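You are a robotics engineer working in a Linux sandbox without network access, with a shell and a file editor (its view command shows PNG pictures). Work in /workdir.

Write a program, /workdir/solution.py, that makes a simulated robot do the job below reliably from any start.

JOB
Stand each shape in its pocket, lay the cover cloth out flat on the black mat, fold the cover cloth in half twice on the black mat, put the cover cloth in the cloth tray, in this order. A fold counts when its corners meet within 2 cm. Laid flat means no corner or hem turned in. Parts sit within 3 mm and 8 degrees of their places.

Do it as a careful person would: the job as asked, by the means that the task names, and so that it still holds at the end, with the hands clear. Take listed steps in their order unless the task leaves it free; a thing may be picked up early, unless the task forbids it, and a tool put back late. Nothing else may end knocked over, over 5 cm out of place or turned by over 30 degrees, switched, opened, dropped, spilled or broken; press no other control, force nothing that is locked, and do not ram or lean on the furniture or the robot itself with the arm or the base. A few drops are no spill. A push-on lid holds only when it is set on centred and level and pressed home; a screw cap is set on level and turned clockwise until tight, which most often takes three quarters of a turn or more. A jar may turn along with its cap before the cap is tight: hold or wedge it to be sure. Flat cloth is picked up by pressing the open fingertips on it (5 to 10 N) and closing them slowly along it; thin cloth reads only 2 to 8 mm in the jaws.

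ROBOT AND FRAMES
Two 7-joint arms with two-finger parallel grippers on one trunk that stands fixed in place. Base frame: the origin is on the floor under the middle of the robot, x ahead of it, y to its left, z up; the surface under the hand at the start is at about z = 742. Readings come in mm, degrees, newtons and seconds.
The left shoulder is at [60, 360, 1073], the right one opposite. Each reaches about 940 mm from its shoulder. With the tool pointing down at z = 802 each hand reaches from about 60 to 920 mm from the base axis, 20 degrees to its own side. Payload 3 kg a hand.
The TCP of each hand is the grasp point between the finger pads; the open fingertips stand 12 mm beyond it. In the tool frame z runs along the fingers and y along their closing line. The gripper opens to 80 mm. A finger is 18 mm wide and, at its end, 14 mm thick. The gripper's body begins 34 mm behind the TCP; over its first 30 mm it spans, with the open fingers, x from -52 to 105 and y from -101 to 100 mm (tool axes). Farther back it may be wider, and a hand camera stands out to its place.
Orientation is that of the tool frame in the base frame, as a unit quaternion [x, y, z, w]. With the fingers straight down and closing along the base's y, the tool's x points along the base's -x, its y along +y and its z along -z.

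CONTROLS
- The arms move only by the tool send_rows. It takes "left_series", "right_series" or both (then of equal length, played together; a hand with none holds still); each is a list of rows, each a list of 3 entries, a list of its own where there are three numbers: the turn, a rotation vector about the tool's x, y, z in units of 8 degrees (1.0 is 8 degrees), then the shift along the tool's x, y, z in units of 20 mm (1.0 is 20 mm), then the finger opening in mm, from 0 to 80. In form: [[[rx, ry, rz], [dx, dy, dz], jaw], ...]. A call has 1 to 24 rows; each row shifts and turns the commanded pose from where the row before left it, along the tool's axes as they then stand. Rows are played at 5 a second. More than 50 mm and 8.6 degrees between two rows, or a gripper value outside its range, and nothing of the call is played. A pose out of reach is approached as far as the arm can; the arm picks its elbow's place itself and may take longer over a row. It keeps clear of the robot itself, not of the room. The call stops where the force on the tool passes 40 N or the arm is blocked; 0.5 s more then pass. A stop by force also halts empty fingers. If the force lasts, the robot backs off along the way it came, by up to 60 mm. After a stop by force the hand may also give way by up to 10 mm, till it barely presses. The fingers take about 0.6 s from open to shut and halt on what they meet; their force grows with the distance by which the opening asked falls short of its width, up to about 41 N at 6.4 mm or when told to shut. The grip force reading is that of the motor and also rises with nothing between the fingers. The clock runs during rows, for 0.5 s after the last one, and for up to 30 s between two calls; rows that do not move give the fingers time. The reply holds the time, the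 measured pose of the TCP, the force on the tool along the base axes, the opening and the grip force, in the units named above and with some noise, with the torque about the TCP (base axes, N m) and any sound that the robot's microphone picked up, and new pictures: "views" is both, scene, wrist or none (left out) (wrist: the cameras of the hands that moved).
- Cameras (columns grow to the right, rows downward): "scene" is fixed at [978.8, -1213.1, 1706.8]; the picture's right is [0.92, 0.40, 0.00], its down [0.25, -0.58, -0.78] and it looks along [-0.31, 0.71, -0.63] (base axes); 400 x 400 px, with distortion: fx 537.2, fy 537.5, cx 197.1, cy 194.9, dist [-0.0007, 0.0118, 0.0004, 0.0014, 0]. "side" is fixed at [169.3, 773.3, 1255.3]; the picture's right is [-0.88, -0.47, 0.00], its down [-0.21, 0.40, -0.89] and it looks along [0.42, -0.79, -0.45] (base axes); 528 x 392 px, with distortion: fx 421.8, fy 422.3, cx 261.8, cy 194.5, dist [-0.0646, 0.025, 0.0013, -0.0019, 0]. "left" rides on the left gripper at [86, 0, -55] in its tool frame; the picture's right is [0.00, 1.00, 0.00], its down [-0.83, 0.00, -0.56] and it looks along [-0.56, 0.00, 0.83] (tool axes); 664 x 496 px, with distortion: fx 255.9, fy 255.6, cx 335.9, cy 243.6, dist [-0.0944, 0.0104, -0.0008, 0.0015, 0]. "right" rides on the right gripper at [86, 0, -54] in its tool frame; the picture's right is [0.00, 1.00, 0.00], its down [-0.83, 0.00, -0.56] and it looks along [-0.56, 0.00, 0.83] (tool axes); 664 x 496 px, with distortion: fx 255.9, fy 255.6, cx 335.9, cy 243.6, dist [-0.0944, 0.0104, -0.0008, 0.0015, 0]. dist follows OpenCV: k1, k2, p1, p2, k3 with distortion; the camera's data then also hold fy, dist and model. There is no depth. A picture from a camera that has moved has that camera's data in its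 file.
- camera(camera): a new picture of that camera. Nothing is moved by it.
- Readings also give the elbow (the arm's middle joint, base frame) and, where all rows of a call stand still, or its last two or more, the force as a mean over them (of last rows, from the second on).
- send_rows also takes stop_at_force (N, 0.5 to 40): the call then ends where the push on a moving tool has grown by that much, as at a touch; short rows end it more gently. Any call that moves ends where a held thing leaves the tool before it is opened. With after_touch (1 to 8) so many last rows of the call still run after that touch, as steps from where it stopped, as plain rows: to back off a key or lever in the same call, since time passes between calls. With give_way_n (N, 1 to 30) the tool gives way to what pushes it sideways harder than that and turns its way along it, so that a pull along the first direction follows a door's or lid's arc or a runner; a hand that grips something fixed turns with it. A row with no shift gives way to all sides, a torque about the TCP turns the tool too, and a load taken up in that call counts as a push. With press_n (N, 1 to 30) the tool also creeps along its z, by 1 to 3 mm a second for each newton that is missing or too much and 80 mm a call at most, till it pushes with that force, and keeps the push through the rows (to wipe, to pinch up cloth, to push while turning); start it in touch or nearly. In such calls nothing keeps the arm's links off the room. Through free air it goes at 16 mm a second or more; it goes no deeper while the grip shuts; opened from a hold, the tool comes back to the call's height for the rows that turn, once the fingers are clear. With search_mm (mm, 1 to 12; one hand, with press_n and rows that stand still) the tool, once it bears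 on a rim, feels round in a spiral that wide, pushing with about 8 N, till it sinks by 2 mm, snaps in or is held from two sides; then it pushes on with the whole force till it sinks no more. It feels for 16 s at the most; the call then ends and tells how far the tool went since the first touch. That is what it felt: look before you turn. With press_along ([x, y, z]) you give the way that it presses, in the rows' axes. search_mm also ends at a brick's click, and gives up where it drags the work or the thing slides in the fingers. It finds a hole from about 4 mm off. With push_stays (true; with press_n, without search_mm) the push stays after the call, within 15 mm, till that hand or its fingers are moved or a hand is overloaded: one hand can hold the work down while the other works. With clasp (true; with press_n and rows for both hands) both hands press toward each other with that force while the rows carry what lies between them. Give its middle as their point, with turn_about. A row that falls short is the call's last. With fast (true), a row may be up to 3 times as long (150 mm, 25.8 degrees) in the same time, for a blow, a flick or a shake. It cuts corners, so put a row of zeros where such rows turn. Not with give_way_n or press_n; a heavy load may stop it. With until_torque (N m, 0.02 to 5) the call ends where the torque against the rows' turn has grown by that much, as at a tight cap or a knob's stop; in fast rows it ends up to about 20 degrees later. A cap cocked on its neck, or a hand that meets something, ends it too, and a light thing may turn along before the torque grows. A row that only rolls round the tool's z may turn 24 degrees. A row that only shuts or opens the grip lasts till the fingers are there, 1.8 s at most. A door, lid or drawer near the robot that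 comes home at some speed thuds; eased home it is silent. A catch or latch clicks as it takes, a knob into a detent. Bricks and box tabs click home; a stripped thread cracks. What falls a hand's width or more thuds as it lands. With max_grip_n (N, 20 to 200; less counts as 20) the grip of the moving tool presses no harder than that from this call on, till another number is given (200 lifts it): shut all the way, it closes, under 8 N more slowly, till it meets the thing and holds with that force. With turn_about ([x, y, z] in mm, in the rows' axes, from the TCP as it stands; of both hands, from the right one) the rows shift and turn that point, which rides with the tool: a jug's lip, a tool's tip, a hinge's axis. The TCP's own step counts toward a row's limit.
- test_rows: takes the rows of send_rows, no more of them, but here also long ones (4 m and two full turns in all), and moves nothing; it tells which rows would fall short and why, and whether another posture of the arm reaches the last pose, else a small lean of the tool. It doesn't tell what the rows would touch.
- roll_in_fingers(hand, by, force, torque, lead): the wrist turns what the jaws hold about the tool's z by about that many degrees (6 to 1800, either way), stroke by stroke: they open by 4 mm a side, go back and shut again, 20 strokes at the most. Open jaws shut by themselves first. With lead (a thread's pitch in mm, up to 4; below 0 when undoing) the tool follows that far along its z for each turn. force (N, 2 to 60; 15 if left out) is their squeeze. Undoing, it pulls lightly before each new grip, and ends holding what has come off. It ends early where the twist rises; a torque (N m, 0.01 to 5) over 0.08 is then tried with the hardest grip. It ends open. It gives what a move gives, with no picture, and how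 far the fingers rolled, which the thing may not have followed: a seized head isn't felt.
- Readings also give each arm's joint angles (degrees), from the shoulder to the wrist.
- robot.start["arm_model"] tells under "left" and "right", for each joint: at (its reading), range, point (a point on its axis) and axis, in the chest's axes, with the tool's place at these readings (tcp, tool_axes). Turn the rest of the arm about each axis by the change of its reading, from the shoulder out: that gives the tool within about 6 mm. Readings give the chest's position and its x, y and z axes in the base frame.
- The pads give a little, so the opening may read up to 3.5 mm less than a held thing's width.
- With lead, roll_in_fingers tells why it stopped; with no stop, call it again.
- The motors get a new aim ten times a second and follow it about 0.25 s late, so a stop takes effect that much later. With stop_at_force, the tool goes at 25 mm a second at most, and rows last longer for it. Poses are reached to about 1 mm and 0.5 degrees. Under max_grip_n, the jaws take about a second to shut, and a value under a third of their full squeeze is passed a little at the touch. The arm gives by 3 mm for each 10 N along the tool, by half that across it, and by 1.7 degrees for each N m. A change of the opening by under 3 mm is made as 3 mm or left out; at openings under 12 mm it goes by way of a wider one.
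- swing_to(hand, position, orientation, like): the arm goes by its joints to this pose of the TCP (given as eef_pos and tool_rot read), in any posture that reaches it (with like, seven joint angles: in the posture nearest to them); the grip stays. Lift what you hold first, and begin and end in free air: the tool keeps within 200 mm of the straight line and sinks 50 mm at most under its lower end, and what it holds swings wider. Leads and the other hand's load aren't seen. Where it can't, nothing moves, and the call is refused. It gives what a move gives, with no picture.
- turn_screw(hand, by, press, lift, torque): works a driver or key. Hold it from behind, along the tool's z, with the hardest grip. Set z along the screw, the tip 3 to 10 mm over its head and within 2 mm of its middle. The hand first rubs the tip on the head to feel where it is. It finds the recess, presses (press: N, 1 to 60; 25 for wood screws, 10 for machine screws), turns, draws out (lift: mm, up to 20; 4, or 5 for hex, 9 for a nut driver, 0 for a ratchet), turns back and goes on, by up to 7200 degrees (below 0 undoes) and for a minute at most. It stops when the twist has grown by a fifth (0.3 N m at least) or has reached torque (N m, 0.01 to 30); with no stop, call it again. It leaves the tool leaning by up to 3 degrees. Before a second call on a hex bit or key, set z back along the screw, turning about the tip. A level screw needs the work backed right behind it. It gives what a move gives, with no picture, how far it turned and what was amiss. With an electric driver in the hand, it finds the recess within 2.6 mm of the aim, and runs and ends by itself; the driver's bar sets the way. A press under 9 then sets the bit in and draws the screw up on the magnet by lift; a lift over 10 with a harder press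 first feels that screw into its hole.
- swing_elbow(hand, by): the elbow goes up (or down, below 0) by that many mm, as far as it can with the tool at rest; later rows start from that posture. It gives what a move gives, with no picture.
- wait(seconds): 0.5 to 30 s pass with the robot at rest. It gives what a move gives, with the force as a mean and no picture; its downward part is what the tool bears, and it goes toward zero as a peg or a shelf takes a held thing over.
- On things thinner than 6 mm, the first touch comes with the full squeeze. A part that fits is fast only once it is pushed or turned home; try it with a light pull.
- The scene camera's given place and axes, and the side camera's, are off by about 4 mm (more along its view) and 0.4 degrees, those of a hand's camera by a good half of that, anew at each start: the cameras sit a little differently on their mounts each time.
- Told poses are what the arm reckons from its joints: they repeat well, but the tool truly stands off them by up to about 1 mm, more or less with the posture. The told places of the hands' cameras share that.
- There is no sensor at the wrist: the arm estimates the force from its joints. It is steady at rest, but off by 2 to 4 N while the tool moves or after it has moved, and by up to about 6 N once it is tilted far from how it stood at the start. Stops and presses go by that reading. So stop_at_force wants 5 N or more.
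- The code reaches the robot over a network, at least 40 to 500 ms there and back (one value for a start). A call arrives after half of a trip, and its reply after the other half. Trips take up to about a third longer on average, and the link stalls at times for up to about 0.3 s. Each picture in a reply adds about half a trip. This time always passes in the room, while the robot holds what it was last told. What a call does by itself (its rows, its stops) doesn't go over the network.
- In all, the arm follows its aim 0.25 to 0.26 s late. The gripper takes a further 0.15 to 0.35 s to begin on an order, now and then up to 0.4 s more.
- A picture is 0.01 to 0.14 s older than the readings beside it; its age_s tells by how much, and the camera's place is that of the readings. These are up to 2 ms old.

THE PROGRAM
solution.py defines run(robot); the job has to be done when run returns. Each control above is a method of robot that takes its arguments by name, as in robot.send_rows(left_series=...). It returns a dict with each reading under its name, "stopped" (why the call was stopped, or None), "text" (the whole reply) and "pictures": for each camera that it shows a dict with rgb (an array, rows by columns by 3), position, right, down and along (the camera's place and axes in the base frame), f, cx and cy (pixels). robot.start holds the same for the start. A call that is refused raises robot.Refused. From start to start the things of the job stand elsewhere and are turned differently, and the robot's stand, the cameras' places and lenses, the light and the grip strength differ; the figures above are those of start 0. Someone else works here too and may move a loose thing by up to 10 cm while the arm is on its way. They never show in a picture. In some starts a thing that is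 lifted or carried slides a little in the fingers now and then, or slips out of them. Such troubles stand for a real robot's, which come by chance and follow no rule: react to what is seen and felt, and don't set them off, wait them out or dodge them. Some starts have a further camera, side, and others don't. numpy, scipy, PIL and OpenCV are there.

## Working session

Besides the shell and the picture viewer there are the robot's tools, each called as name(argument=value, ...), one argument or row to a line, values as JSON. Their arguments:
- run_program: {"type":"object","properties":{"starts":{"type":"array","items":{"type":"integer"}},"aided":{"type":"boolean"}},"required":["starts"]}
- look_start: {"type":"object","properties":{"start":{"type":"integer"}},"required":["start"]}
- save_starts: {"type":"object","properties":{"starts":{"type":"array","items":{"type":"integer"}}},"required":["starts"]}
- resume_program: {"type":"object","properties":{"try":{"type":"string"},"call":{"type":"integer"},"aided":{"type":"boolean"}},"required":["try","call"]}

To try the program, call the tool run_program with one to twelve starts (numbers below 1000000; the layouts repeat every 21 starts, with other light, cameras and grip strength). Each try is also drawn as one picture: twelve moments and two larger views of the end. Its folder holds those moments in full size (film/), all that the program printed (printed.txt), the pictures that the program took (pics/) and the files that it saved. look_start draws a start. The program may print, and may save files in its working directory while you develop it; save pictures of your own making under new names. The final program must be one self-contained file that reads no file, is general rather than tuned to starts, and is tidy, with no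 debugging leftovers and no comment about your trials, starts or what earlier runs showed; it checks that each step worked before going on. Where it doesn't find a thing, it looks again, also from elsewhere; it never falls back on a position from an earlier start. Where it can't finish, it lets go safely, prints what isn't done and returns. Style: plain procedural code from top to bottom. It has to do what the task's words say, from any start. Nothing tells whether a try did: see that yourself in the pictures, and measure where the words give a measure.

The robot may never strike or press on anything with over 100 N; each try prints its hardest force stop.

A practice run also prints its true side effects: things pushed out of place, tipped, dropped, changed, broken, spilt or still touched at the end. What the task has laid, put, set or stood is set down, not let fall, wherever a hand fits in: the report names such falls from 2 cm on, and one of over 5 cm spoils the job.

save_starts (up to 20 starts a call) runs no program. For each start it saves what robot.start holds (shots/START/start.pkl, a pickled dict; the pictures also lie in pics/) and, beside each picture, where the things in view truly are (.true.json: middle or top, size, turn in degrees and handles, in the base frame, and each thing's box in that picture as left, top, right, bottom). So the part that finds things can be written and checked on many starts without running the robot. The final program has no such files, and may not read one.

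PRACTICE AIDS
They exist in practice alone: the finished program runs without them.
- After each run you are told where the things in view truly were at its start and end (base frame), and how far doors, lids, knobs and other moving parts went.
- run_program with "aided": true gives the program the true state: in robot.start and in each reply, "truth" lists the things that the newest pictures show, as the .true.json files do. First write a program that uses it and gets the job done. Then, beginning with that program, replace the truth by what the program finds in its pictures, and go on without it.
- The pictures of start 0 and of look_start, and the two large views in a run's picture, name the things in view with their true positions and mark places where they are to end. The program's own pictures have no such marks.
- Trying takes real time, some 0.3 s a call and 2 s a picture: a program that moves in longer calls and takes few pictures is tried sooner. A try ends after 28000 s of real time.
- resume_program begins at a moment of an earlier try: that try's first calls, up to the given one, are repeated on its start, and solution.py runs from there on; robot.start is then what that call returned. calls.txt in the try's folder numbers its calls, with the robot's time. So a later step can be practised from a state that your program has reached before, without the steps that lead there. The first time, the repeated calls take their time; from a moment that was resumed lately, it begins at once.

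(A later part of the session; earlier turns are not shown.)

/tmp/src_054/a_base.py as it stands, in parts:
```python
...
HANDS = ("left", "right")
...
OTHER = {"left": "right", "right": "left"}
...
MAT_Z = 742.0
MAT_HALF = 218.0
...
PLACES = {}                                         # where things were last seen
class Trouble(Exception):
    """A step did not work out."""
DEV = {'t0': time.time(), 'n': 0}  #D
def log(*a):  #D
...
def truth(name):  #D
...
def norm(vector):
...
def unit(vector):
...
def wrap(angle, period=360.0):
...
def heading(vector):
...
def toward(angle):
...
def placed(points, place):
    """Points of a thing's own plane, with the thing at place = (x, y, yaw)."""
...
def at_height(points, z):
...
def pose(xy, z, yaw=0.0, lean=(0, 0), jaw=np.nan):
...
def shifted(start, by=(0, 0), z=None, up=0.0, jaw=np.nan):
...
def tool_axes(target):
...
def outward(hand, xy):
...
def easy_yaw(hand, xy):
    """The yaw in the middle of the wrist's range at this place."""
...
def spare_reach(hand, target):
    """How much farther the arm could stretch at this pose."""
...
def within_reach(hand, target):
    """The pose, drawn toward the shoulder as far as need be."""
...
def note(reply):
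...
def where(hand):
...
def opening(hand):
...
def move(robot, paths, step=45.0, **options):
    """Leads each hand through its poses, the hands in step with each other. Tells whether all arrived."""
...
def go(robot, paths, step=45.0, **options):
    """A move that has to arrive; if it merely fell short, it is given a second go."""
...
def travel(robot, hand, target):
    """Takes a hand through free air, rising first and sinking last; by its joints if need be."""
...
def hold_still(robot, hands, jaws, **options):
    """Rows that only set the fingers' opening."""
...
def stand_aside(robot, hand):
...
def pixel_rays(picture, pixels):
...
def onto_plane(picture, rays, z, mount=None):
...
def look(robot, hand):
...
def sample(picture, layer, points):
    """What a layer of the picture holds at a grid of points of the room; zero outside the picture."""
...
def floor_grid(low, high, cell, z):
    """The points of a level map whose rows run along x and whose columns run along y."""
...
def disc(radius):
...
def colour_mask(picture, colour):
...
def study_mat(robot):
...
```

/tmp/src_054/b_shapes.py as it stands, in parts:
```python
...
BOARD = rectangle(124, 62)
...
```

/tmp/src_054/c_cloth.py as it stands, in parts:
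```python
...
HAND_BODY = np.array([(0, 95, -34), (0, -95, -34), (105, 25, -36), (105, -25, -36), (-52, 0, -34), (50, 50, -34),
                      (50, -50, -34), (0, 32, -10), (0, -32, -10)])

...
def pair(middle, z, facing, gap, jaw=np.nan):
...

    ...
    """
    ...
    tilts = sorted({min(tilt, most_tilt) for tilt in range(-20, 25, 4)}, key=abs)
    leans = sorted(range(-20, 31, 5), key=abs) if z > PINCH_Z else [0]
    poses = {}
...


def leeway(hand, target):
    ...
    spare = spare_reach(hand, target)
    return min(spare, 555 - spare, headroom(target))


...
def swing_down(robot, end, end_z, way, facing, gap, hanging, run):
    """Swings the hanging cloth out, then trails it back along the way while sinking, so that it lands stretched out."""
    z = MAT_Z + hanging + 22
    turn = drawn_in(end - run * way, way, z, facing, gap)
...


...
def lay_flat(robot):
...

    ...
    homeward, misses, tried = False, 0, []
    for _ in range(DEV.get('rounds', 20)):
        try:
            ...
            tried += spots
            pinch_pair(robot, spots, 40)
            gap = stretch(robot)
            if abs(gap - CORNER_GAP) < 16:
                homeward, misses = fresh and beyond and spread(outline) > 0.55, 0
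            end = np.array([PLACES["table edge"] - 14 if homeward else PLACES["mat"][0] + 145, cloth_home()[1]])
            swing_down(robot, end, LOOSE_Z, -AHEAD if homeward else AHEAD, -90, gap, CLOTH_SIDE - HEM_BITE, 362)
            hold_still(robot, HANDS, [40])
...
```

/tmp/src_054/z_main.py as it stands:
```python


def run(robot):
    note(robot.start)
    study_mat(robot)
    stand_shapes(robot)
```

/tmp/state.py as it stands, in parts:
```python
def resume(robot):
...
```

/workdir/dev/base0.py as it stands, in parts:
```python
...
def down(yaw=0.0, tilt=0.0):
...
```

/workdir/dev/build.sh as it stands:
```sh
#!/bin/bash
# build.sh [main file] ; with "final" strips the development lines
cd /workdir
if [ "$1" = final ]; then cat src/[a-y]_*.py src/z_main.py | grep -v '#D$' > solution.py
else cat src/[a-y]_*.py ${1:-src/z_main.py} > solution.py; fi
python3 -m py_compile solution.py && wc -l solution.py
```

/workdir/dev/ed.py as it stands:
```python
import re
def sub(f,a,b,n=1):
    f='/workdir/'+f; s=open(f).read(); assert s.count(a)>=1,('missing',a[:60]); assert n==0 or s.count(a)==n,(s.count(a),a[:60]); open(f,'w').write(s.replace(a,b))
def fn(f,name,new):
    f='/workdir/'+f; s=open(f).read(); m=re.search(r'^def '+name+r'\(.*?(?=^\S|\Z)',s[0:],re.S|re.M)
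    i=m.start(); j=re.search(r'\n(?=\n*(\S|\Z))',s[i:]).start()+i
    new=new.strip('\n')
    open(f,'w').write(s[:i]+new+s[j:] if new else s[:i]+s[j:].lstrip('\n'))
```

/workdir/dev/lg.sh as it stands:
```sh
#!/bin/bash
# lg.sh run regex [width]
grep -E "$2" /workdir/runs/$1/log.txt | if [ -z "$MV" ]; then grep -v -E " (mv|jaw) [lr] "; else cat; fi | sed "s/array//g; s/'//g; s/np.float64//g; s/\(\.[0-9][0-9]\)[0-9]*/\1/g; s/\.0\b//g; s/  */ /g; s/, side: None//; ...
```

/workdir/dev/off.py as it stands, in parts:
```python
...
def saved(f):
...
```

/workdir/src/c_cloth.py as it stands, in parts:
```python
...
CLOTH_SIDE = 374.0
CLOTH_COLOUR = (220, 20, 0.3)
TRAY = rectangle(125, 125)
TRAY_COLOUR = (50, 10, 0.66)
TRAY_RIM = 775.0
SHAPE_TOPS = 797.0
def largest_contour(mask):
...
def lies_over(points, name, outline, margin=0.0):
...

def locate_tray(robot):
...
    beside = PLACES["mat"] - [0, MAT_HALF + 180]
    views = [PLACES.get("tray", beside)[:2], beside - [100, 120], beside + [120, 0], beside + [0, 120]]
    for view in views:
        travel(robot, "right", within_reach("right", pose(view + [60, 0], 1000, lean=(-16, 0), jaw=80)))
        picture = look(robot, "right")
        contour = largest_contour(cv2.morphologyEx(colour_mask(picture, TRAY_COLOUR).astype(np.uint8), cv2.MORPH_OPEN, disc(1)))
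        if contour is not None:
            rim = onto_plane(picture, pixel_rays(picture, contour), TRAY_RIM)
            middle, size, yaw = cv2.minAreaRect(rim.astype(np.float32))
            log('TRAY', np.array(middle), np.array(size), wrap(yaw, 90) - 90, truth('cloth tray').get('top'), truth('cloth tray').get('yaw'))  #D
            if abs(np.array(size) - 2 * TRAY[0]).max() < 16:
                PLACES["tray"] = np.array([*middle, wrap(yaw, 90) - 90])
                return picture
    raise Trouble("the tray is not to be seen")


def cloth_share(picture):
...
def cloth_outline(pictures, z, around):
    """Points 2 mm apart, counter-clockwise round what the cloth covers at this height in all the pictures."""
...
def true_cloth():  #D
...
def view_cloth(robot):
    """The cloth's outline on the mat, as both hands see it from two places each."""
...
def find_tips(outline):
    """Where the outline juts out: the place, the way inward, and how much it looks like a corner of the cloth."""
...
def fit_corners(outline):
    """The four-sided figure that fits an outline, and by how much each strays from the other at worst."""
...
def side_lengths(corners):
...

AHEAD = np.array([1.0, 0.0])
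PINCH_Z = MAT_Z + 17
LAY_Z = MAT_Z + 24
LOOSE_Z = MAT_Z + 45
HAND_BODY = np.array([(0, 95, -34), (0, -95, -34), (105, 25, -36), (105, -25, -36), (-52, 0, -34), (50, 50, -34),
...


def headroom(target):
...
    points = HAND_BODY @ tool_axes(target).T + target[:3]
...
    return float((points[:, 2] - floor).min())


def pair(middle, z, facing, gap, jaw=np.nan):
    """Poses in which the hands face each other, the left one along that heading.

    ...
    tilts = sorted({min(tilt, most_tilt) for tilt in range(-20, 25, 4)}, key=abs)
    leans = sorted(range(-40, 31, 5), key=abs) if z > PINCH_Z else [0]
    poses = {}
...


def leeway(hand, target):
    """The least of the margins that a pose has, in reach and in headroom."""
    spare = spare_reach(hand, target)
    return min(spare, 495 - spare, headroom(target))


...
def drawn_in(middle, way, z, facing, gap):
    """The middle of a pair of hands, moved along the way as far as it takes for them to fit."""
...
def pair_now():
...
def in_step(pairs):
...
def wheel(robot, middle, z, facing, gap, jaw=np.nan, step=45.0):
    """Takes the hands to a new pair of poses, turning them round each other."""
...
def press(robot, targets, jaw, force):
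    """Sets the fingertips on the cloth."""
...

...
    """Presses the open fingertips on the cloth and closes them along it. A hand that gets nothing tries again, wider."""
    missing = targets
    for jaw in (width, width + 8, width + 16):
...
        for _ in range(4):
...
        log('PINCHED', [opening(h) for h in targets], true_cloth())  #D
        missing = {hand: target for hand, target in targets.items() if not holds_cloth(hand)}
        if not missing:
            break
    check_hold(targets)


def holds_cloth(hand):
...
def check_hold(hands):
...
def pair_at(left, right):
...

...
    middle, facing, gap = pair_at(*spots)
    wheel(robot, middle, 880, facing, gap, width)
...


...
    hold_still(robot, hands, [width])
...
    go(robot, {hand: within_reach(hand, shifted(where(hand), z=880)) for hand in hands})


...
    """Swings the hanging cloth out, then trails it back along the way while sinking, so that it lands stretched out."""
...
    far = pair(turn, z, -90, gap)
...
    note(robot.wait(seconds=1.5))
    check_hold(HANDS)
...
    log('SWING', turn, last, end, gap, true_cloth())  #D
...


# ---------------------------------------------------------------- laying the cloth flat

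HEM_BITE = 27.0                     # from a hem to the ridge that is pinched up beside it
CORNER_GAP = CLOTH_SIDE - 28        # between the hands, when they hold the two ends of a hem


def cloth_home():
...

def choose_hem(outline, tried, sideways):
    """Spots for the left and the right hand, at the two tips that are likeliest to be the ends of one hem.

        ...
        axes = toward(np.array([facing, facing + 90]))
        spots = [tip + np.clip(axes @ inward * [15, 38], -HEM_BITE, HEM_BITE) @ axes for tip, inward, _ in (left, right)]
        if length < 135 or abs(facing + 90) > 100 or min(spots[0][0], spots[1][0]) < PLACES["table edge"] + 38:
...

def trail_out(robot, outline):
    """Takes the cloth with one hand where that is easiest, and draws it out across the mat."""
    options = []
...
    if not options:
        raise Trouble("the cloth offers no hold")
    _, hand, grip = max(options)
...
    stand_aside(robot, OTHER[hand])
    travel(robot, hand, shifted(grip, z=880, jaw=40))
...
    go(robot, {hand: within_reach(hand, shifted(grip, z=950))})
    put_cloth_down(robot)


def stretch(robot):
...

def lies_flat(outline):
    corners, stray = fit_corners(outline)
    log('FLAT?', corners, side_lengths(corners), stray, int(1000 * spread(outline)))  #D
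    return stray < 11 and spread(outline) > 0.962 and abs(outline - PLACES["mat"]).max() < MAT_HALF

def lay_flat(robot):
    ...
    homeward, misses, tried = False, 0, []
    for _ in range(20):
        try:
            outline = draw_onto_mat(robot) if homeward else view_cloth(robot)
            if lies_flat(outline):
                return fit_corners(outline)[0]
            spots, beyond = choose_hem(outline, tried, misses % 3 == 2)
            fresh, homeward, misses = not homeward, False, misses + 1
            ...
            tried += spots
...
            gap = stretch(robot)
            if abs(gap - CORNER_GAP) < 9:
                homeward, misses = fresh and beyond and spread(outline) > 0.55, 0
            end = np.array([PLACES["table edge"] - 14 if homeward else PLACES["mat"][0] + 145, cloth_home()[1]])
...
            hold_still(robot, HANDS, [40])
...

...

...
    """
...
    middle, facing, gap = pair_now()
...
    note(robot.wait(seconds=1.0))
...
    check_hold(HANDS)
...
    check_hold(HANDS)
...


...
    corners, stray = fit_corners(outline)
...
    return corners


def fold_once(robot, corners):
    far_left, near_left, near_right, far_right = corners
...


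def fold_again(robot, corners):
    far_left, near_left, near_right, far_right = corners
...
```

View /workdir/out/m1.png

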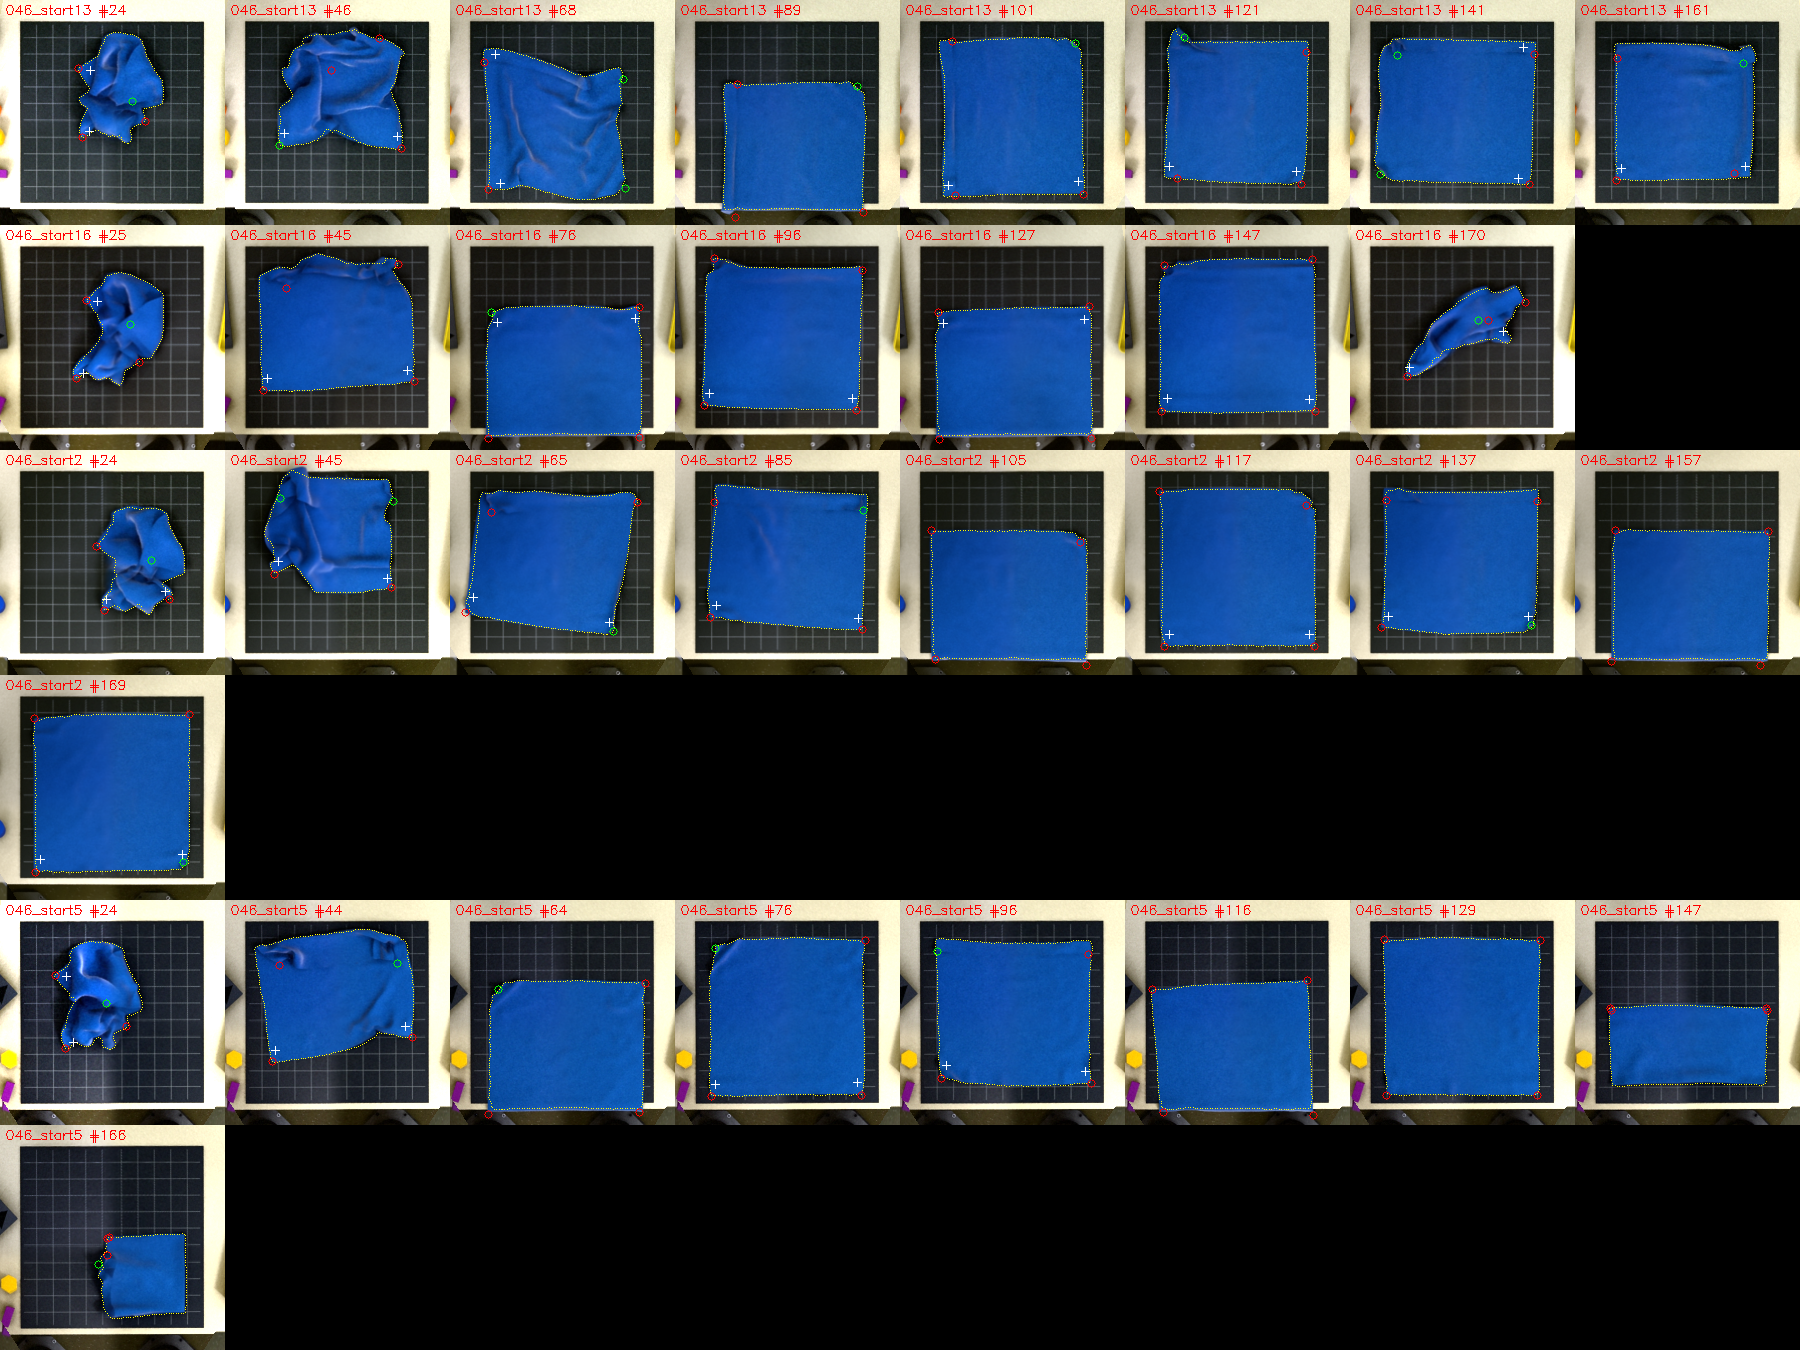

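```bash
cd /workdir && cp -r src /tmp/src_054 && python3 - <<'E'
import sys; sys.path.insert(0,'dev')
from ed import *
C='src/c_cloth.py'
fn(C,'locate_tray','''
def locate_tray(robot):
    """Looks down on the tray's rim, from other places too if it isn't wholly in view. Gives the picture."""
    beside = PLACES["mat"] - [0, MAT_HALF + 180]
    views = [PLACES.get("tray", beside)[:2], beside - [100, 120], beside + [120, 0], beside + [0, 120]]
    for view in views:
        travel(robot, "right", within_reach("right", pose(view + [60, 0], 1000, lean=(-16, 0), jaw=80)))
        picture = look(robot, "right")
        contour = largest_contour(cv2.morphologyEx(colour_mask(picture, TRAY_COLOUR).astype(np.uint8), cv2.MORPH_OPEN, disc(1)))
        if contour is not None:
            rim = onto_plane(picture, pixel_rays(picture, contour), TRAY_RIM)
            middle, size, yaw = cv2.minAreaRect(rim.astype(np.float32))
            log('TRAY', np.array(middle), np.array(size), wrap(yaw, 90) - 90, truth('cloth tray').get('top'), truth('cloth tray').get('yaw'))  #D
            if abs(np.array(size) - 2 * TRAY[0]).max() < 16:
                PLACES["tray"] = np.array([*middle, wrap(yaw, 90) - 90])
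                return picture
    raise Trouble("the tray is not to be seen")
''')
sub(C,'''                      (50, -50, -34), (0, 32, -10), (0, -32, -10)])''','''                      (50, -50, -34), *((0, y, -10) for y in range(-32, 33, 16))])''')
fn(C,'headroom','''
def headroom(target):
    """How far the gripper's body stays above the table, the tray's rim and the shapes in the board."""
    points = HAND_BODY @ tool_axes(target).T + target[:3]
    floor = np.where(lies_over(points[:, :2], "board", BOARD, 12), SHAPE_TOPS, MAT_Z)
    floor[lies_over(points[:, :2], "tray", TRAY, 12) & ~lies_over(points[:, :2], "tray", TRAY, -16)] = TRAY_RIM
    return float((points[:, 2] - floor).min())
''')
sub(C,'sorted(range(-20, 31, 5), key=abs)','sorted(range(-40, 31, 5), key=abs)')
sub(C,'555 - spare','495 - spare')
sub(C,'''PINCH_Z = MAT_Z + 17''','''AHEAD = np.array([1.0, 0.0])
PINCH_Z = MAT_Z + 17''')
sub(C,'''hold the two ends of a hem
AHEAD = np.array([1.0, 0.0])
''','''hold the two ends of a hem
''')
fn(C,'pinch','''
def pinch(robot, targets, width, force):
    """Presses the open fingertips on the cloth and closes them along it. A hand that gets nothing tries again, wider."""
    missing = targets
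    for jaw in (width, width + 8, width + 16):
        press(robot, missing, jaw, force)
        for _ in range(4):
            widest = max(map(opening, missing))
            if widest > 18:
                hold_still(robot, missing, np.linspace(widest, 12, round(widest / 4.5) - 1), press_n=force)
        hold_still(robot, missing, [0], press_n=3, max_grip_n=30)
        log('PINCHED', [opening(h) for h in targets], true_cloth())  #D
        missing = {hand: target for hand, target in targets.items() if not holds_cloth(hand)}
        if not missing:
            break
    check_hold(targets)
''')
fn(C,'pinch_pair','''
def pinch_pair(robot, spots, width, force):
    middle, facing, gap = pair_at(*spots)
    wheel(robot, middle, 880, facing, gap, width)
    pinch(robot, pair(middle, PINCH_Z - 3, facing, gap), width, force)
''')
fn(C,'release','''
def release(robot, hands, width, away):
    """Opens the fingers a little and draws them off over the cloth's edge."""
    hold_still(robot, hands, [width])
    move(robot, {hand: [shifted(where(hand), share * away, z=LAY_Z + 8) for share in (0.25, 1)] for hand in hands}, step=15)
    go(robot, {hand: within_reach(hand, shifted(where(hand), z=880)) for hand in hands})
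''')
fn(C,'swing_down','''
def swing_down(robot, end, way, gap):
    """Swings the hanging cloth out, then trails it back along the way while sinking, so that it lands stretched out."""
    z = MAT_Z + CLOTH_SIDE - 5
    turn = drawn_in(end - 362 * way, way, z, -90, gap)
    far = pair(turn, z, -90, gap)
    go(robot, {hand: shifted(far[hand], 196 * way) for hand in HANDS}, step=25)
    note(robot.wait(seconds=1.5))
    check_hold(HANDS)
    last = drawn_in(end, -way, LOOSE_Z, -90, gap)
    log('SWING', turn, last, end, gap, true_cloth())  #D
    go(robot, in_step([far, pair(last, LOOSE_Z, -90, gap)]), step=49.5)
''')
fn(C,'trail_out','''
def trail_out(robot, outline):
    """Takes the cloth with one hand where that is easiest, and draws it out across the mat."""
    options = []
    for hand, (tip, inward, _), depth in itertools.product(HANDS, find_tips(outline), (22, 50, 80)):
        grip = pose(tip + depth * inward, PINCH_Z - 3, easy_yaw(hand, tip) + wrap(heading(inward) - easy_yaw(hand, tip), 180))
        if grip[0] > PLACES["table edge"] + 38 and cv2.pointPolygonTest(outline.astype(np.float32), tuple(grip[:2]), True) > 8:
            options.append((min(leeway(hand, grip), 12) - depth / 30 + 2 * np.random.rand(), hand, grip))
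    if not options:
        raise Trouble("the cloth offers no hold")
    _, hand, grip = max(options)
    log('TRAIL', hand, grip)  #D
    stand_aside(robot, OTHER[hand])
    travel(robot, hand, shifted(grip, z=880, jaw=40))
    pinch(robot, {hand: grip}, 40, 9)
    go(robot, {hand: within_reach(hand, shifted(grip, z=950))})
    put_cloth_down(robot)
''')
sub(C,'pinch_pair(robot, spots, 40)','pinch_pair(robot, spots, 40, 9)')
sub(C,'swing_down(robot, end, LOOSE_Z, -AHEAD if homeward else AHEAD, -90, gap, CLOTH_SIDE - HEM_BITE, 362)','swing_down(robot, end, -AHEAD if homeward else AHEAD, gap)')
sub(C,"range(DEV.get('rounds', 20))","range(20)")
sub(C,"abs(gap - CORNER_GAP) < 16","abs(gap - CORNER_GAP) < 9")
s=open(C).read()
s=s[:s.index('def fold(robot')]+'''def fold(robot, spots, force, y):
    """Pinches up a ridge between two spots and lifts it, so that both halves hang down.

    They are lowered beyond the table's edge and drawn up over it onto the mat, which lays them neatly on each other.
    """
    pinch_pair(robot, spots, 42, force)
    middle, facing, gap = pair_now()
    edge, gap = PLACES["table edge"], gap + 1
    for spot, z, turn in ((middle, 860, facing), (middle, 955, facing), (middle, 955, -90), ((edge - 35, y), 955, -90)):
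        wheel(robot, spot, z, turn, gap, step=22)
    note(robot.wait(seconds=1.0))
    log('HANG', true_cloth())  #D
    check_hold(HANDS)
    last = max(PLACES["mat"][0] - 19, 580)
    path = ((edge - 35, 900), (edge - 35, 810), (edge + 10, 785), (edge + 60, 772), (edge + 130, 770), (last, 768))
    go(robot, in_step([pair(np.array([x, y]), z, -90, gap) for x, z in path]), step=20)
    check_hold(HANDS)
    release(robot, HANDS, 32, 36 * AHEAD)


def folded_corners(outline, width):
    """The corners of the folded cloth, which has to be a neat oblong of this width and half the cloth's length."""
    corners, stray = fit_corners(outline)
    excess = side_lengths(corners) - [CLOTH_SIDE / 2, width] * 2
    log('FLAT?', int(width), corners, side_lengths(corners), stray)  #D
    if stray > 15 or abs(excess).max() > 14:
        raise Trouble("the fold is not neat")
    return corners


def fold_once(robot, corners):
    far_left, near_left, near_right, far_right = corners
    left, right = (far_left + near_left) / 2, (far_right + near_right) / 2
    across = unit(right - left)
    fold(robot, [left + 11 * across, right - 11 * across], 9, cloth_home()[1])
    return folded_corners(view_cloth(robot), CLOTH_SIDE)


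def fold_again(robot, corners):
    far_left, near_left, near_right, far_right = corners
    hem, spine = (near_left + near_right) / 2, (far_left + far_right) / 2
    across = unit(spine - hem)
    fold(robot, [hem + 18 * across, spine - 16 * across], 14, np.clip(0, *(PLACES["mat"][1] + [-100, 60])))
    return folded_corners(view_cloth(robot), CLOTH_SIDE / 2)


def turn_to_tray(robot, corners):
    """Slides and turns the folded cloth under the fingertips, till its last fold faces the tray."""
    far_left, _, _, far_right = corners
    start = pose(corners.mean(0), PINCH_Z, heading(far_left - far_right))
    spot = np.clip(placed((-290, 0), PLACES["tray"]), PLACES["mat"] - [80, 105], PLACES["mat"] + 95)
    stand_aside(robot, "left")
    travel(robot, "right", shifted(start, z=850, jaw=80))
    press(robot, {"right": start}, 80, 8)
    move(robot, {"right": pose(spot, where("right")[2], PLACES["tray"][2] + 90)}, step=12, press_n=8)
    go(robot, {"right": shifted(where("right"), z=850)})
    return folded_corners(view_cloth(robot), CLOTH_SIDE / 2)


def carry_to_tray(robot, corners):
    """Takes the folded cloth by its last fold and draws it over the rim into the tray."""
    _, _, near_right, far_right = corners
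    yaw = heading(far_right - near_right)
    grip = pose((near_right + far_right) / 2 + 17 * toward(yaw + 90), PINCH_Z, yaw, 3 * toward(yaw + 90))
    locate_tray(robot)
    tray = PLACES["tray"]
    travel(robot, "right", shifted(grip, z=850, jaw=46))
    pinch(robot, {"right": grip}, 46, 14)
    path = [pose(placed((along, 0), tray), z, tray[2] + 90) for along, z in ((-155, 810), (-60, 810), (30, 795), (72, LAY_Z + 3))]
    go(robot, {"right": [shifted(grip, z=775)] + path}, step=15)
    check_hold(["right"])
    release(robot, ["right"], 16, 22 * toward(tray[2]))
    outline = cloth_outline([locate_tray(robot)], MAT_Z + 7, tray[:2])
    log('INTRAY', true_cloth())  #D
    if not lies_over(outline, "tray", TRAY).all():
        raise Trouble("the cloth is not wholly in the tray")
    folded_corners(outline, CLOTH_SIDE / 2)


def fetch_cloth(robot):
    """Brings the cloth back onto the mat if it lies in the tray."""
    for _ in range(4):
        picture = locate_tray(robot)
        floor = at_height(placed(floor_grid(-TRAY[0], TRAY[0], 5.0, 0)[..., :2], PLACES["tray"]), MAT_Z + 7)
        if sample(picture, colour_mask(picture, CLOTH_COLOUR), floor).mean() < 0.1:
            return
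        trail_out(robot, cloth_outline([picture], MAT_Z + 7, PLACES["tray"][:2]))


def put_cloth_away(robot):
    """Lays the cloth flat, folds it twice and puts it in the tray; from the beginning again if a step goes amiss."""
    for _ in range(5):
        try:
            fetch_cloth(robot)
            corners = lay_flat(robot)
            for step in (fold_once, fold_again, turn_to_tray):
                corners = step(robot, corners)
            carry_to_tray(robot, corners)
            return
        except Trouble as trouble:
            print("Starting over with the cloth:", trouble)
            log('TROUBLE', trouble)  #D
            if DEV.get('once'): return  #D
            put_cloth_down(robot)
    raise Trouble("the cloth is not neatly folded in the tray")
'''
open(C,'w').write(s)
E
cat > dev/m_x.py <<'E'
def closeup(robot, hand, corner, out):
    yaw = easy_yaw(hand, corner) + wrap(heading(out) - easy_yaw(hand, corner))
    if abs(yaw - easy_yaw(hand, corner)) > 140: yaw = easy_yaw(hand, corner) + wrap(yaw + 180 - easy_yaw(hand, corner))
    p = pose(corner - 25 * toward(yaw), 800, yaw, jaw=80)
    for lean in range(0, 40, 4):
        p[4:6] = lean * outward(hand, corner)
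        if spare_reach(hand, p) > 15: break
    travel(robot, hand, p); look(robot, hand); log('TRIAL look', true_cloth())
    return p
def run(robot):
    resume(robot)
    try:
        outline = view_cloth(robot); corners, stray = fit_corners(outline)
        d = [np.linalg.norm(outline - c, axis=1).min() for c in corners]; k = int(np.argmax(d)); log('TRIAL', np.array(d))
        corner = corners[k]; out = unit(corner - corners.mean(0)); hand = 'left' if k < 2 else 'right'
        p = closeup(robot, hand, corner, out)
        for up in (4.5, 3, 1.5):
            start = pose(corner - 75 * out, PINCH_Z + 3, p[3], p[4:6])
            press(robot, {hand: start}, 0, 5)
            z = where(hand)[2]
            move(robot, {hand: [shifted(start, z=z + up), shifted(start, 95 * out, z=z + up), shifted(start, 95 * out, z=800)]}, step=8)
            closeup(robot, hand, corner, out)
    except Exception:
        log('TROUBLE', traceback.format_exc().replace('\n', ' | ')[-300:])
E
dev/rs.sh 046_start2 117 dev/m_x.py
```

```text
1647 solution.py
```

resume_program(
  try="046_start2",
  call=117,
  aided=true,
)

```text
start 2: the program ran to its end; ended at 234 s after 23 calls; force stops 0; side effects: none; picture: runs/055_start2/film.png
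truly, at the start (base frame, mm): shape board middle [736.0, 241.0, 750.0], turned 104.0 degrees; square prism middle [538.0, 293.0, 762.0], turned 84.0 degrees; thick cylinder middle [577.0, 105.0, 758.0], turned 131.0 degrees; hexagonal prism middle [581.0, 240.0, 761.0], turned -102.0 degrees; triangular prism middle [580.0, 401.0, 760.0], turned 83.0 degrees; thin cylinder middle [590.0, 313.0, 765.0], turned -20.0 degrees; flat slab middle [589.0, 178.0, 758.0], turned -120.0 degrees; diamond prism middle [480.0, 333.0, 760.0], turned 120.0 degrees; oval prism middle [517.0, 395.0, 759.0], turned 76.0 degrees; cover cloth middle [670.0, -238.0, 763.0], its own corners [[564.0, -150.0, 746.0], [592.0, -306.0, 743.0], [686.0, -263.0, 796.0], [719.0, -133.0, 745.0]], 29% lying open; black mat top [680.0, -170.0, 742.0], turned -90.0 degrees; cloth tray top [675.0, -579.0, 744.0], turned -98.0 degrees; cloth tray middle [675.0, -579.0, 757.0], turned -98.0 degrees
truly, at the end (base frame, mm): shape board middle [736.0, 241.0, 750.0], turned 104.0 degrees; square prism middle [538.0, 293.0, 762.0], turned 84.0 degrees; thick cylinder middle [577.0, 105.0, 758.0], turned 131.0 degrees; hexagonal prism middle [581.0, 240.0, 761.0], turned -102.0 degrees; triangular prism middle [580.0, 401.0, 760.0], turned 83.0 degrees; thin cylinder middle [590.0, 313.0, 765.0], turned -20.0 degrees; flat slab middle [589.0, 178.0, 758.0], turned -120.0 degrees; diamond prism middle [480.0, 333.0, 760.0], turned 120.0 degrees; oval prism middle [517.0, 395.0, 759.0], turned 76.0 degrees; cover cloth middle [800.0, -304.0, 744.0], its own corners [[972.0, -124.0, 742.0], [937.0, -472.0, 741.0], [596.0, -433.0, 741.0], [621.0, -138.0, 744.0]], 88% lying open; black mat top [680.0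, -170.0, 742.0], turned -90.0 degrees; cloth tray top [675.0, -579.0, 744.0], turned -98.0 degrees; cloth tray middle [675.0, -579.0, 757.0], turned -98.0 degrees
```

```bash
cd /workdir; MV=1 dev/lg.sh 055_start2 "." 170 | tail -24; python3 dev/v4.py "055_start2:z<900" 4 "60,400,162,502" 1.1
```

```text
 199.4 427 #1 mv l [570, -20, 1010, -55, 0, 0, 80] err [ 1. 0.2 0.3 -0. 0.3 0.1] F [-0.2, -1.1, -1.1] w 80 0 q [28, 19, 10, 103, -4, 58, -16] 
 199.4 427 #1 mv r [570, -320, 1010, 55, 0, 0, 80] err [ 0.2 0.4 1. 0. -0.2 -0.2] F [-0.3, 0.4, -0.7] w 80 0.1 q [-13, -2, 17, 130, 0, 52, -51] 
 202.6 433 #4 mv l [721, -5, 1010, -105, 0, 0, 80] err [-0. -0.1 -0.2 0.2 -0.2 -0.3] F [-2.2, -1, -1.7] w 80 0 q [20, 44, 14, 63, -10, 74, -72] 
 202.6 433 #4 mv r [730, -330, 1010, 105, 0, 0, 80] err [-1.1 0.4 -0.1 0.1 0.1 0.1] F [0.1, 1.4, -0.5] w 80 0 q [-15, 26, 21, 94, -10, 62, -96] 
 202.6 436 #6 VIEW ([[851, 16, 743], [818, -336, 743], [478, -356, 743], [479, 6, 744]], 0.98, 756)
 202.6 436 #6 TRIAL [ 7.1 7.9 3.5 23.4]
 208.5 441 #7 mv r [837, -338, 800, -44, 0, 0, 80] err [-0. 0.4 0. 0.2 -0.1 0. ] F [-0.4, 1.3, 0.1] w 80 0 q [5, 64, -6, 58, 6, 58, 44] 
 208.5 443 #8 TRIAL look ([[851, 16, 743], [818, -336, 743], [478, -356, 743], [479, 6, 744]], 0.98, 756)
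 210.3 445 #9 mv r [801, -303, 759, -44, 0, 0, 0] err [ 0.6 0.1 0.2 -0.2 0.1 0.3] F [-1.3, 1.6, -1.2] w 0 27.5 q [8, 60, -5, 72, 6, 48, 46] 
 211.9 448 #10 jaw r [0, 0, 0, 0, 0] [802.4, -302.8, 755.8] F [-2.4, 0.8, 5.8] w 0 27.2 
 214.9 456 #11 mv r [869, -369, 800, -44, 0, 0, 0] err [-10.4 7.3 -43.8 0.2 -0. -0.4] F [-0.5, 2.4, 0.1] w 0 27.4 q [2, 83, -5, 29, 5, 68, 43] t: 214.9left_eef_pos: [720.
 216.9 459 #12 mv r [837, -338, 800, -44, 0, 0, 80] err [ 0.5 0.1 0. -0.4 0.1 0.3] F [-0.3, 1.9, -0.4] w 80 0 q [3, 64, -2, 59, 3, 58, 45] 
 216.9 460 #13 TRIAL look ([[881, -16, 743], [857, -374, 743], [508, -387, 743], [510, -22, 744]], 1, 750)
 218.7 462 #14 mv r [801, -303, 759, -44, 0, 0, 0] err [ 0. 0.2 0.3 0.2 0.1 -0. ] F [-0.1, 0.9, -0.1] w 0 27.1 q [6, 60, -2, 72, 2, 48, 48] 
 220.3 465 #15 jaw r [0, 0, 0, 0, 0] [801.2, -302.6, 755.6] F [-0.9, 1.9, 5.4] w 0 27.5 
 223.2 475 #16 mv r [869, -369, 800, -44, 0, 0, 0] err [-11.1 9.9 -44.3 0.2 -0.2 0.1] F [-0.3, 1.8, 2.4] w 0 27.1 q [1, 86, -2, 24, 2, 71, 44] t: 223.2left_eef_pos: [720.
 225.4 478 #17 mv r [837, -338, 800, -44, 0, 0, 80] err [-0.5 -0.7 -1. 0. 0.1 0.1] F [0.1, 1.6, -1.2] w 79.9 0.1 q [2, 63, -1, 59, 1, 58, 46] 
 225.4 479 #18 TRIAL look ([[937, -71, 741], [910, -428, 741], [559, -436, 741], [568, -73, 744]], 0.99, 748)
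 227.1 482 #19 mv r [801, -303, 759, -44, 0, 0, 0] err [ 0.4 0.6 0.5 0. -0.4 -0.1] F [-0.5, 1.4, -0.5] w 0 17.3 q [5, 60, -1, 72, 1, 49, 48] 
 228.7 485 #20 jaw r [0, 0, 0, 0, 0] [801.8, -302.1, 755.7] F [0.9, 2.8, 4.5] w 0 17.1 
 231.7 495 #21 mv r [869, -369, 800, -44, 0, 0, 0] err [ -9.8 8.4 -44.3 0. 0.1 -0.1] F [0.3, 3.1, 3.4] w 0 17.4 q [0, 84, -1, 26, 1, 69, 44] t: 231.7left_eef_pos: [720.6,
 233.7 498 #22 mv r [837, -338, 800, -44, 0, 0, 80] err [-0. -1.3 -1.2 -0.1 -0.3 -0. ] F [-1.5, 1, 0.1] w 80 0 q [1, 64, 0, 58, 0, 59, 46] 
 233.7 500 #23 TRIAL look ([[972, -124, 742], [937, -472, 741], [596, -433, 741], [621, -138, 744]], 0.88, 763)
```

View /workdir/out/m1.png

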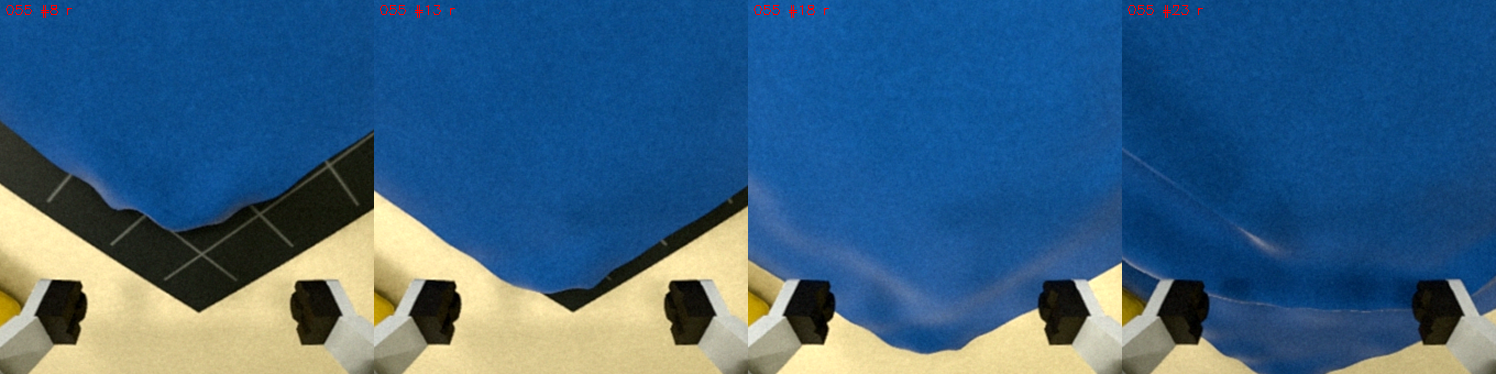

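```bash
cd /workdir && python3 - <<'E'
import sys; sys.path.insert(0,'dev')
from ed import *
C='src/c_cloth.py'
sub(C,'''HEM_BITE = 27.0                     # from a hem to the ridge that is pinched up beside it
''','')
sub(C,'def choose_hem(outline, tried, sideways):','def choose_hem(outline, bite, tried, sideways):')
sub(C,'axes @ inward * [15, 38], -HEM_BITE, HEM_BITE)','axes @ inward * [15, 1.4 * bite], -bite, bite)')
sub(C,'def swing_down(robot, end, way, gap):','def swing_down(robot, end, way, gap, hanging):')
sub(C,'z = MAT_Z + CLOTH_SIDE - 5','z = MAT_Z + hanging + 22')
sub(C,'''            spots, beyond = choose_hem(outline, tried, misses % 3 == 2)''','''            bite = 27 if spread(outline) < 0.62 else 46
            spots, beyond = choose_hem(outline, bite, tried, misses % 3 == 2)''')
sub(C,'AHEAD, gap)\n            hold_still','AHEAD, gap, CLOTH_SIDE - bite)\n            hold_still')
sub(C,'def lies_flat(outline):','def lies_flat(outline, slack):')
sub(C,'stray < 11 and','stray < 11 + slack and')
sub(C,'''    for _ in range(20):
        try:
            outline = draw''','''    for count in range(24):
        if count >= DEV.get('rounds', 99): break  #D
        count += DEV.get('easy', 0)  #D
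        try:
            outline = draw''')
sub(C,'if lies_flat(outline):','if lies_flat(outline, max(count - 10, 0)):')
E
cat > dev/m_flat.py <<'E'


def run(robot):
    note(robot.start)
    try:
        study_mat(robot)
        t = next(t for t in robot.start['truth'] if t['name'] == 'shape board')
        PLACES['board'] = np.array([*t['centre'][:2], t['yaw']])
        DEV.update(rounds=9, easy=10, once=1)
        put_cloth_away(robot)
    except Exception:
        log('TROUBLE', traceback.format_exc().replace('\n', ' | ')[-200:])
    log('END')
E
dev/build.sh dev/m_flat.py; cat dev/off.py; python3 - <<'E'
import sys; sys.argv=['x']
exec(open('/workdir/dev/off.py').read())
import glob
p=saved(sorted(glob.glob('/workdir/runs/046_start16/look*.pkl'))[-1]); print(PLACES)
edge=PLACES['table edge']
for gap,y in ((353,-70),(152,-10)):
  for x,z in ((edge - 35, 955),(edge - 35, 900), (edge - 35, 810), (edge + 10, 785), (edge + 60, 772), (edge + 130, 770), (580, 768),(edge-14,787)):
    P=pair(np.array([x,y]),z,-90,gap); print(gap,x,z,[(P[h][4:6].round().tolist(),round(leeway(h,P[h]))) for h in HANDS])
E
```

```text
1627 solution.py
import sys,json,glob,pickle,os
sys.path.insert(0,'/workdir/dev')
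os.chdir('/workdir/out')
for f in sorted(glob.glob('/workdir/src/[a-y]_*.py')): exec(compile(open(f).read(),f,'exec'),globals())
from mont import mont
np.set_printoptions(precision=1, suppress=True, linewidth=200)
VERB=[False]
def log(*a):
    if VERB[0]: print(*a)
def start(s):
    st=pickle.load(open(f'/workdir/shots/{s}/start.pkl','rb')); note(st); ASKED_JAW.clear(); PLACES.clear()
    for h in HANDS: MOUNT[h]=np.zeros(6)
    T={}
    for f in glob.glob(f'/workdir/shots/{s}/pics/*.true.json'):
        for t in json.load(open(f))['things']: T[t['name']]=t
    READINGS['truth']=list(T.values())
    return [prepare(st['pictures'][h],h,where(h)) for h in HANDS]
def saved(f):
    pic,h,tool,tr,m,pl=pickle.load(open(f,'rb')); MOUNT.update(m); PLACES.clear(); PLACES.update(pl); READINGS['truth']=tr
    return prepare(pic,h,tool)
def L(run,n): return saved(glob.glob(f'/workdir/runs/{run}*/look{n:03d}.pkl')[0] if not os.path.isdir(f'/workdir/runs/{run}') else f'/workdir/runs/{run}/look{n:03d}.pkl')
def bgr(p,g=1.0): return np.ascontiguousarray(np.clip(np.asarray(p['rgb'])[:,:,::-1]*g,0,255).astype(np.uint8))
{'mat': array([480.2, -69.3]), 'board': array([ 573.,  254., -174.]), 'tray': array([ 556.6, -465.1,  -99.3]), 'table edge': 246.23557224673698}
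353 211.23557224673698 955 [([-0.0, 4.0], 22), ([-12.0, -29.0], 16)]
353 211.23557224673698 900 [([-0.0, 8.0], 20), ([-16.0, -32.0], 17)]
353 211.23557224673698 810 [([-0.0, 8.0], 21), ([-16.0, -32.0], 17)]
353 256.235572246737 785 [([0.0, 0.0], 29), ([-9.0, -25.0], 15)]
353 306.235572246737 772 [([0.0, 0.0], 40), ([-0.0, -16.0], 13)]
353 376.235572246737 770 [([0.0, 0.0], 38), ([0.0, 0.0], 38)]
353 580 768 [([-0.0, 4.0], 14), ([0.0, 0.0], 29)]
353 232.23557224673698 787 [([0.0, 0.0], 15), ([-13.0, -28.0], 17)]
152 211.23557224673698 955 [([0.0, 0.0], 41), ([0.0, 0.0], 25)]
152 211.23557224673698 900 [([0.0, 0.0], 28), ([0.0, 0.0], 11)]
152 211.23557224673698 810 [([0.0, 0.0], 32), ([0.0, 0.0], 15)]
152 256.235572246737 785 [([0.0, 0.0], 53), ([0.0, 0.0], 45)]
152 306.235572246737 772 [([0.0, 0.0], 40), ([0.0, 0.0], 40)]
152 376.235572246737 770 [([0.0, 0.0], 38), ([0.0, 0.0], 38)]
152 580 768 [([0.0, 0.0], 36), ([0.0, 0.0], 36)]
152 232.23557224673698 787 [([0.0, 0.0], 48), ([0.0, 0.0], 32)]
```

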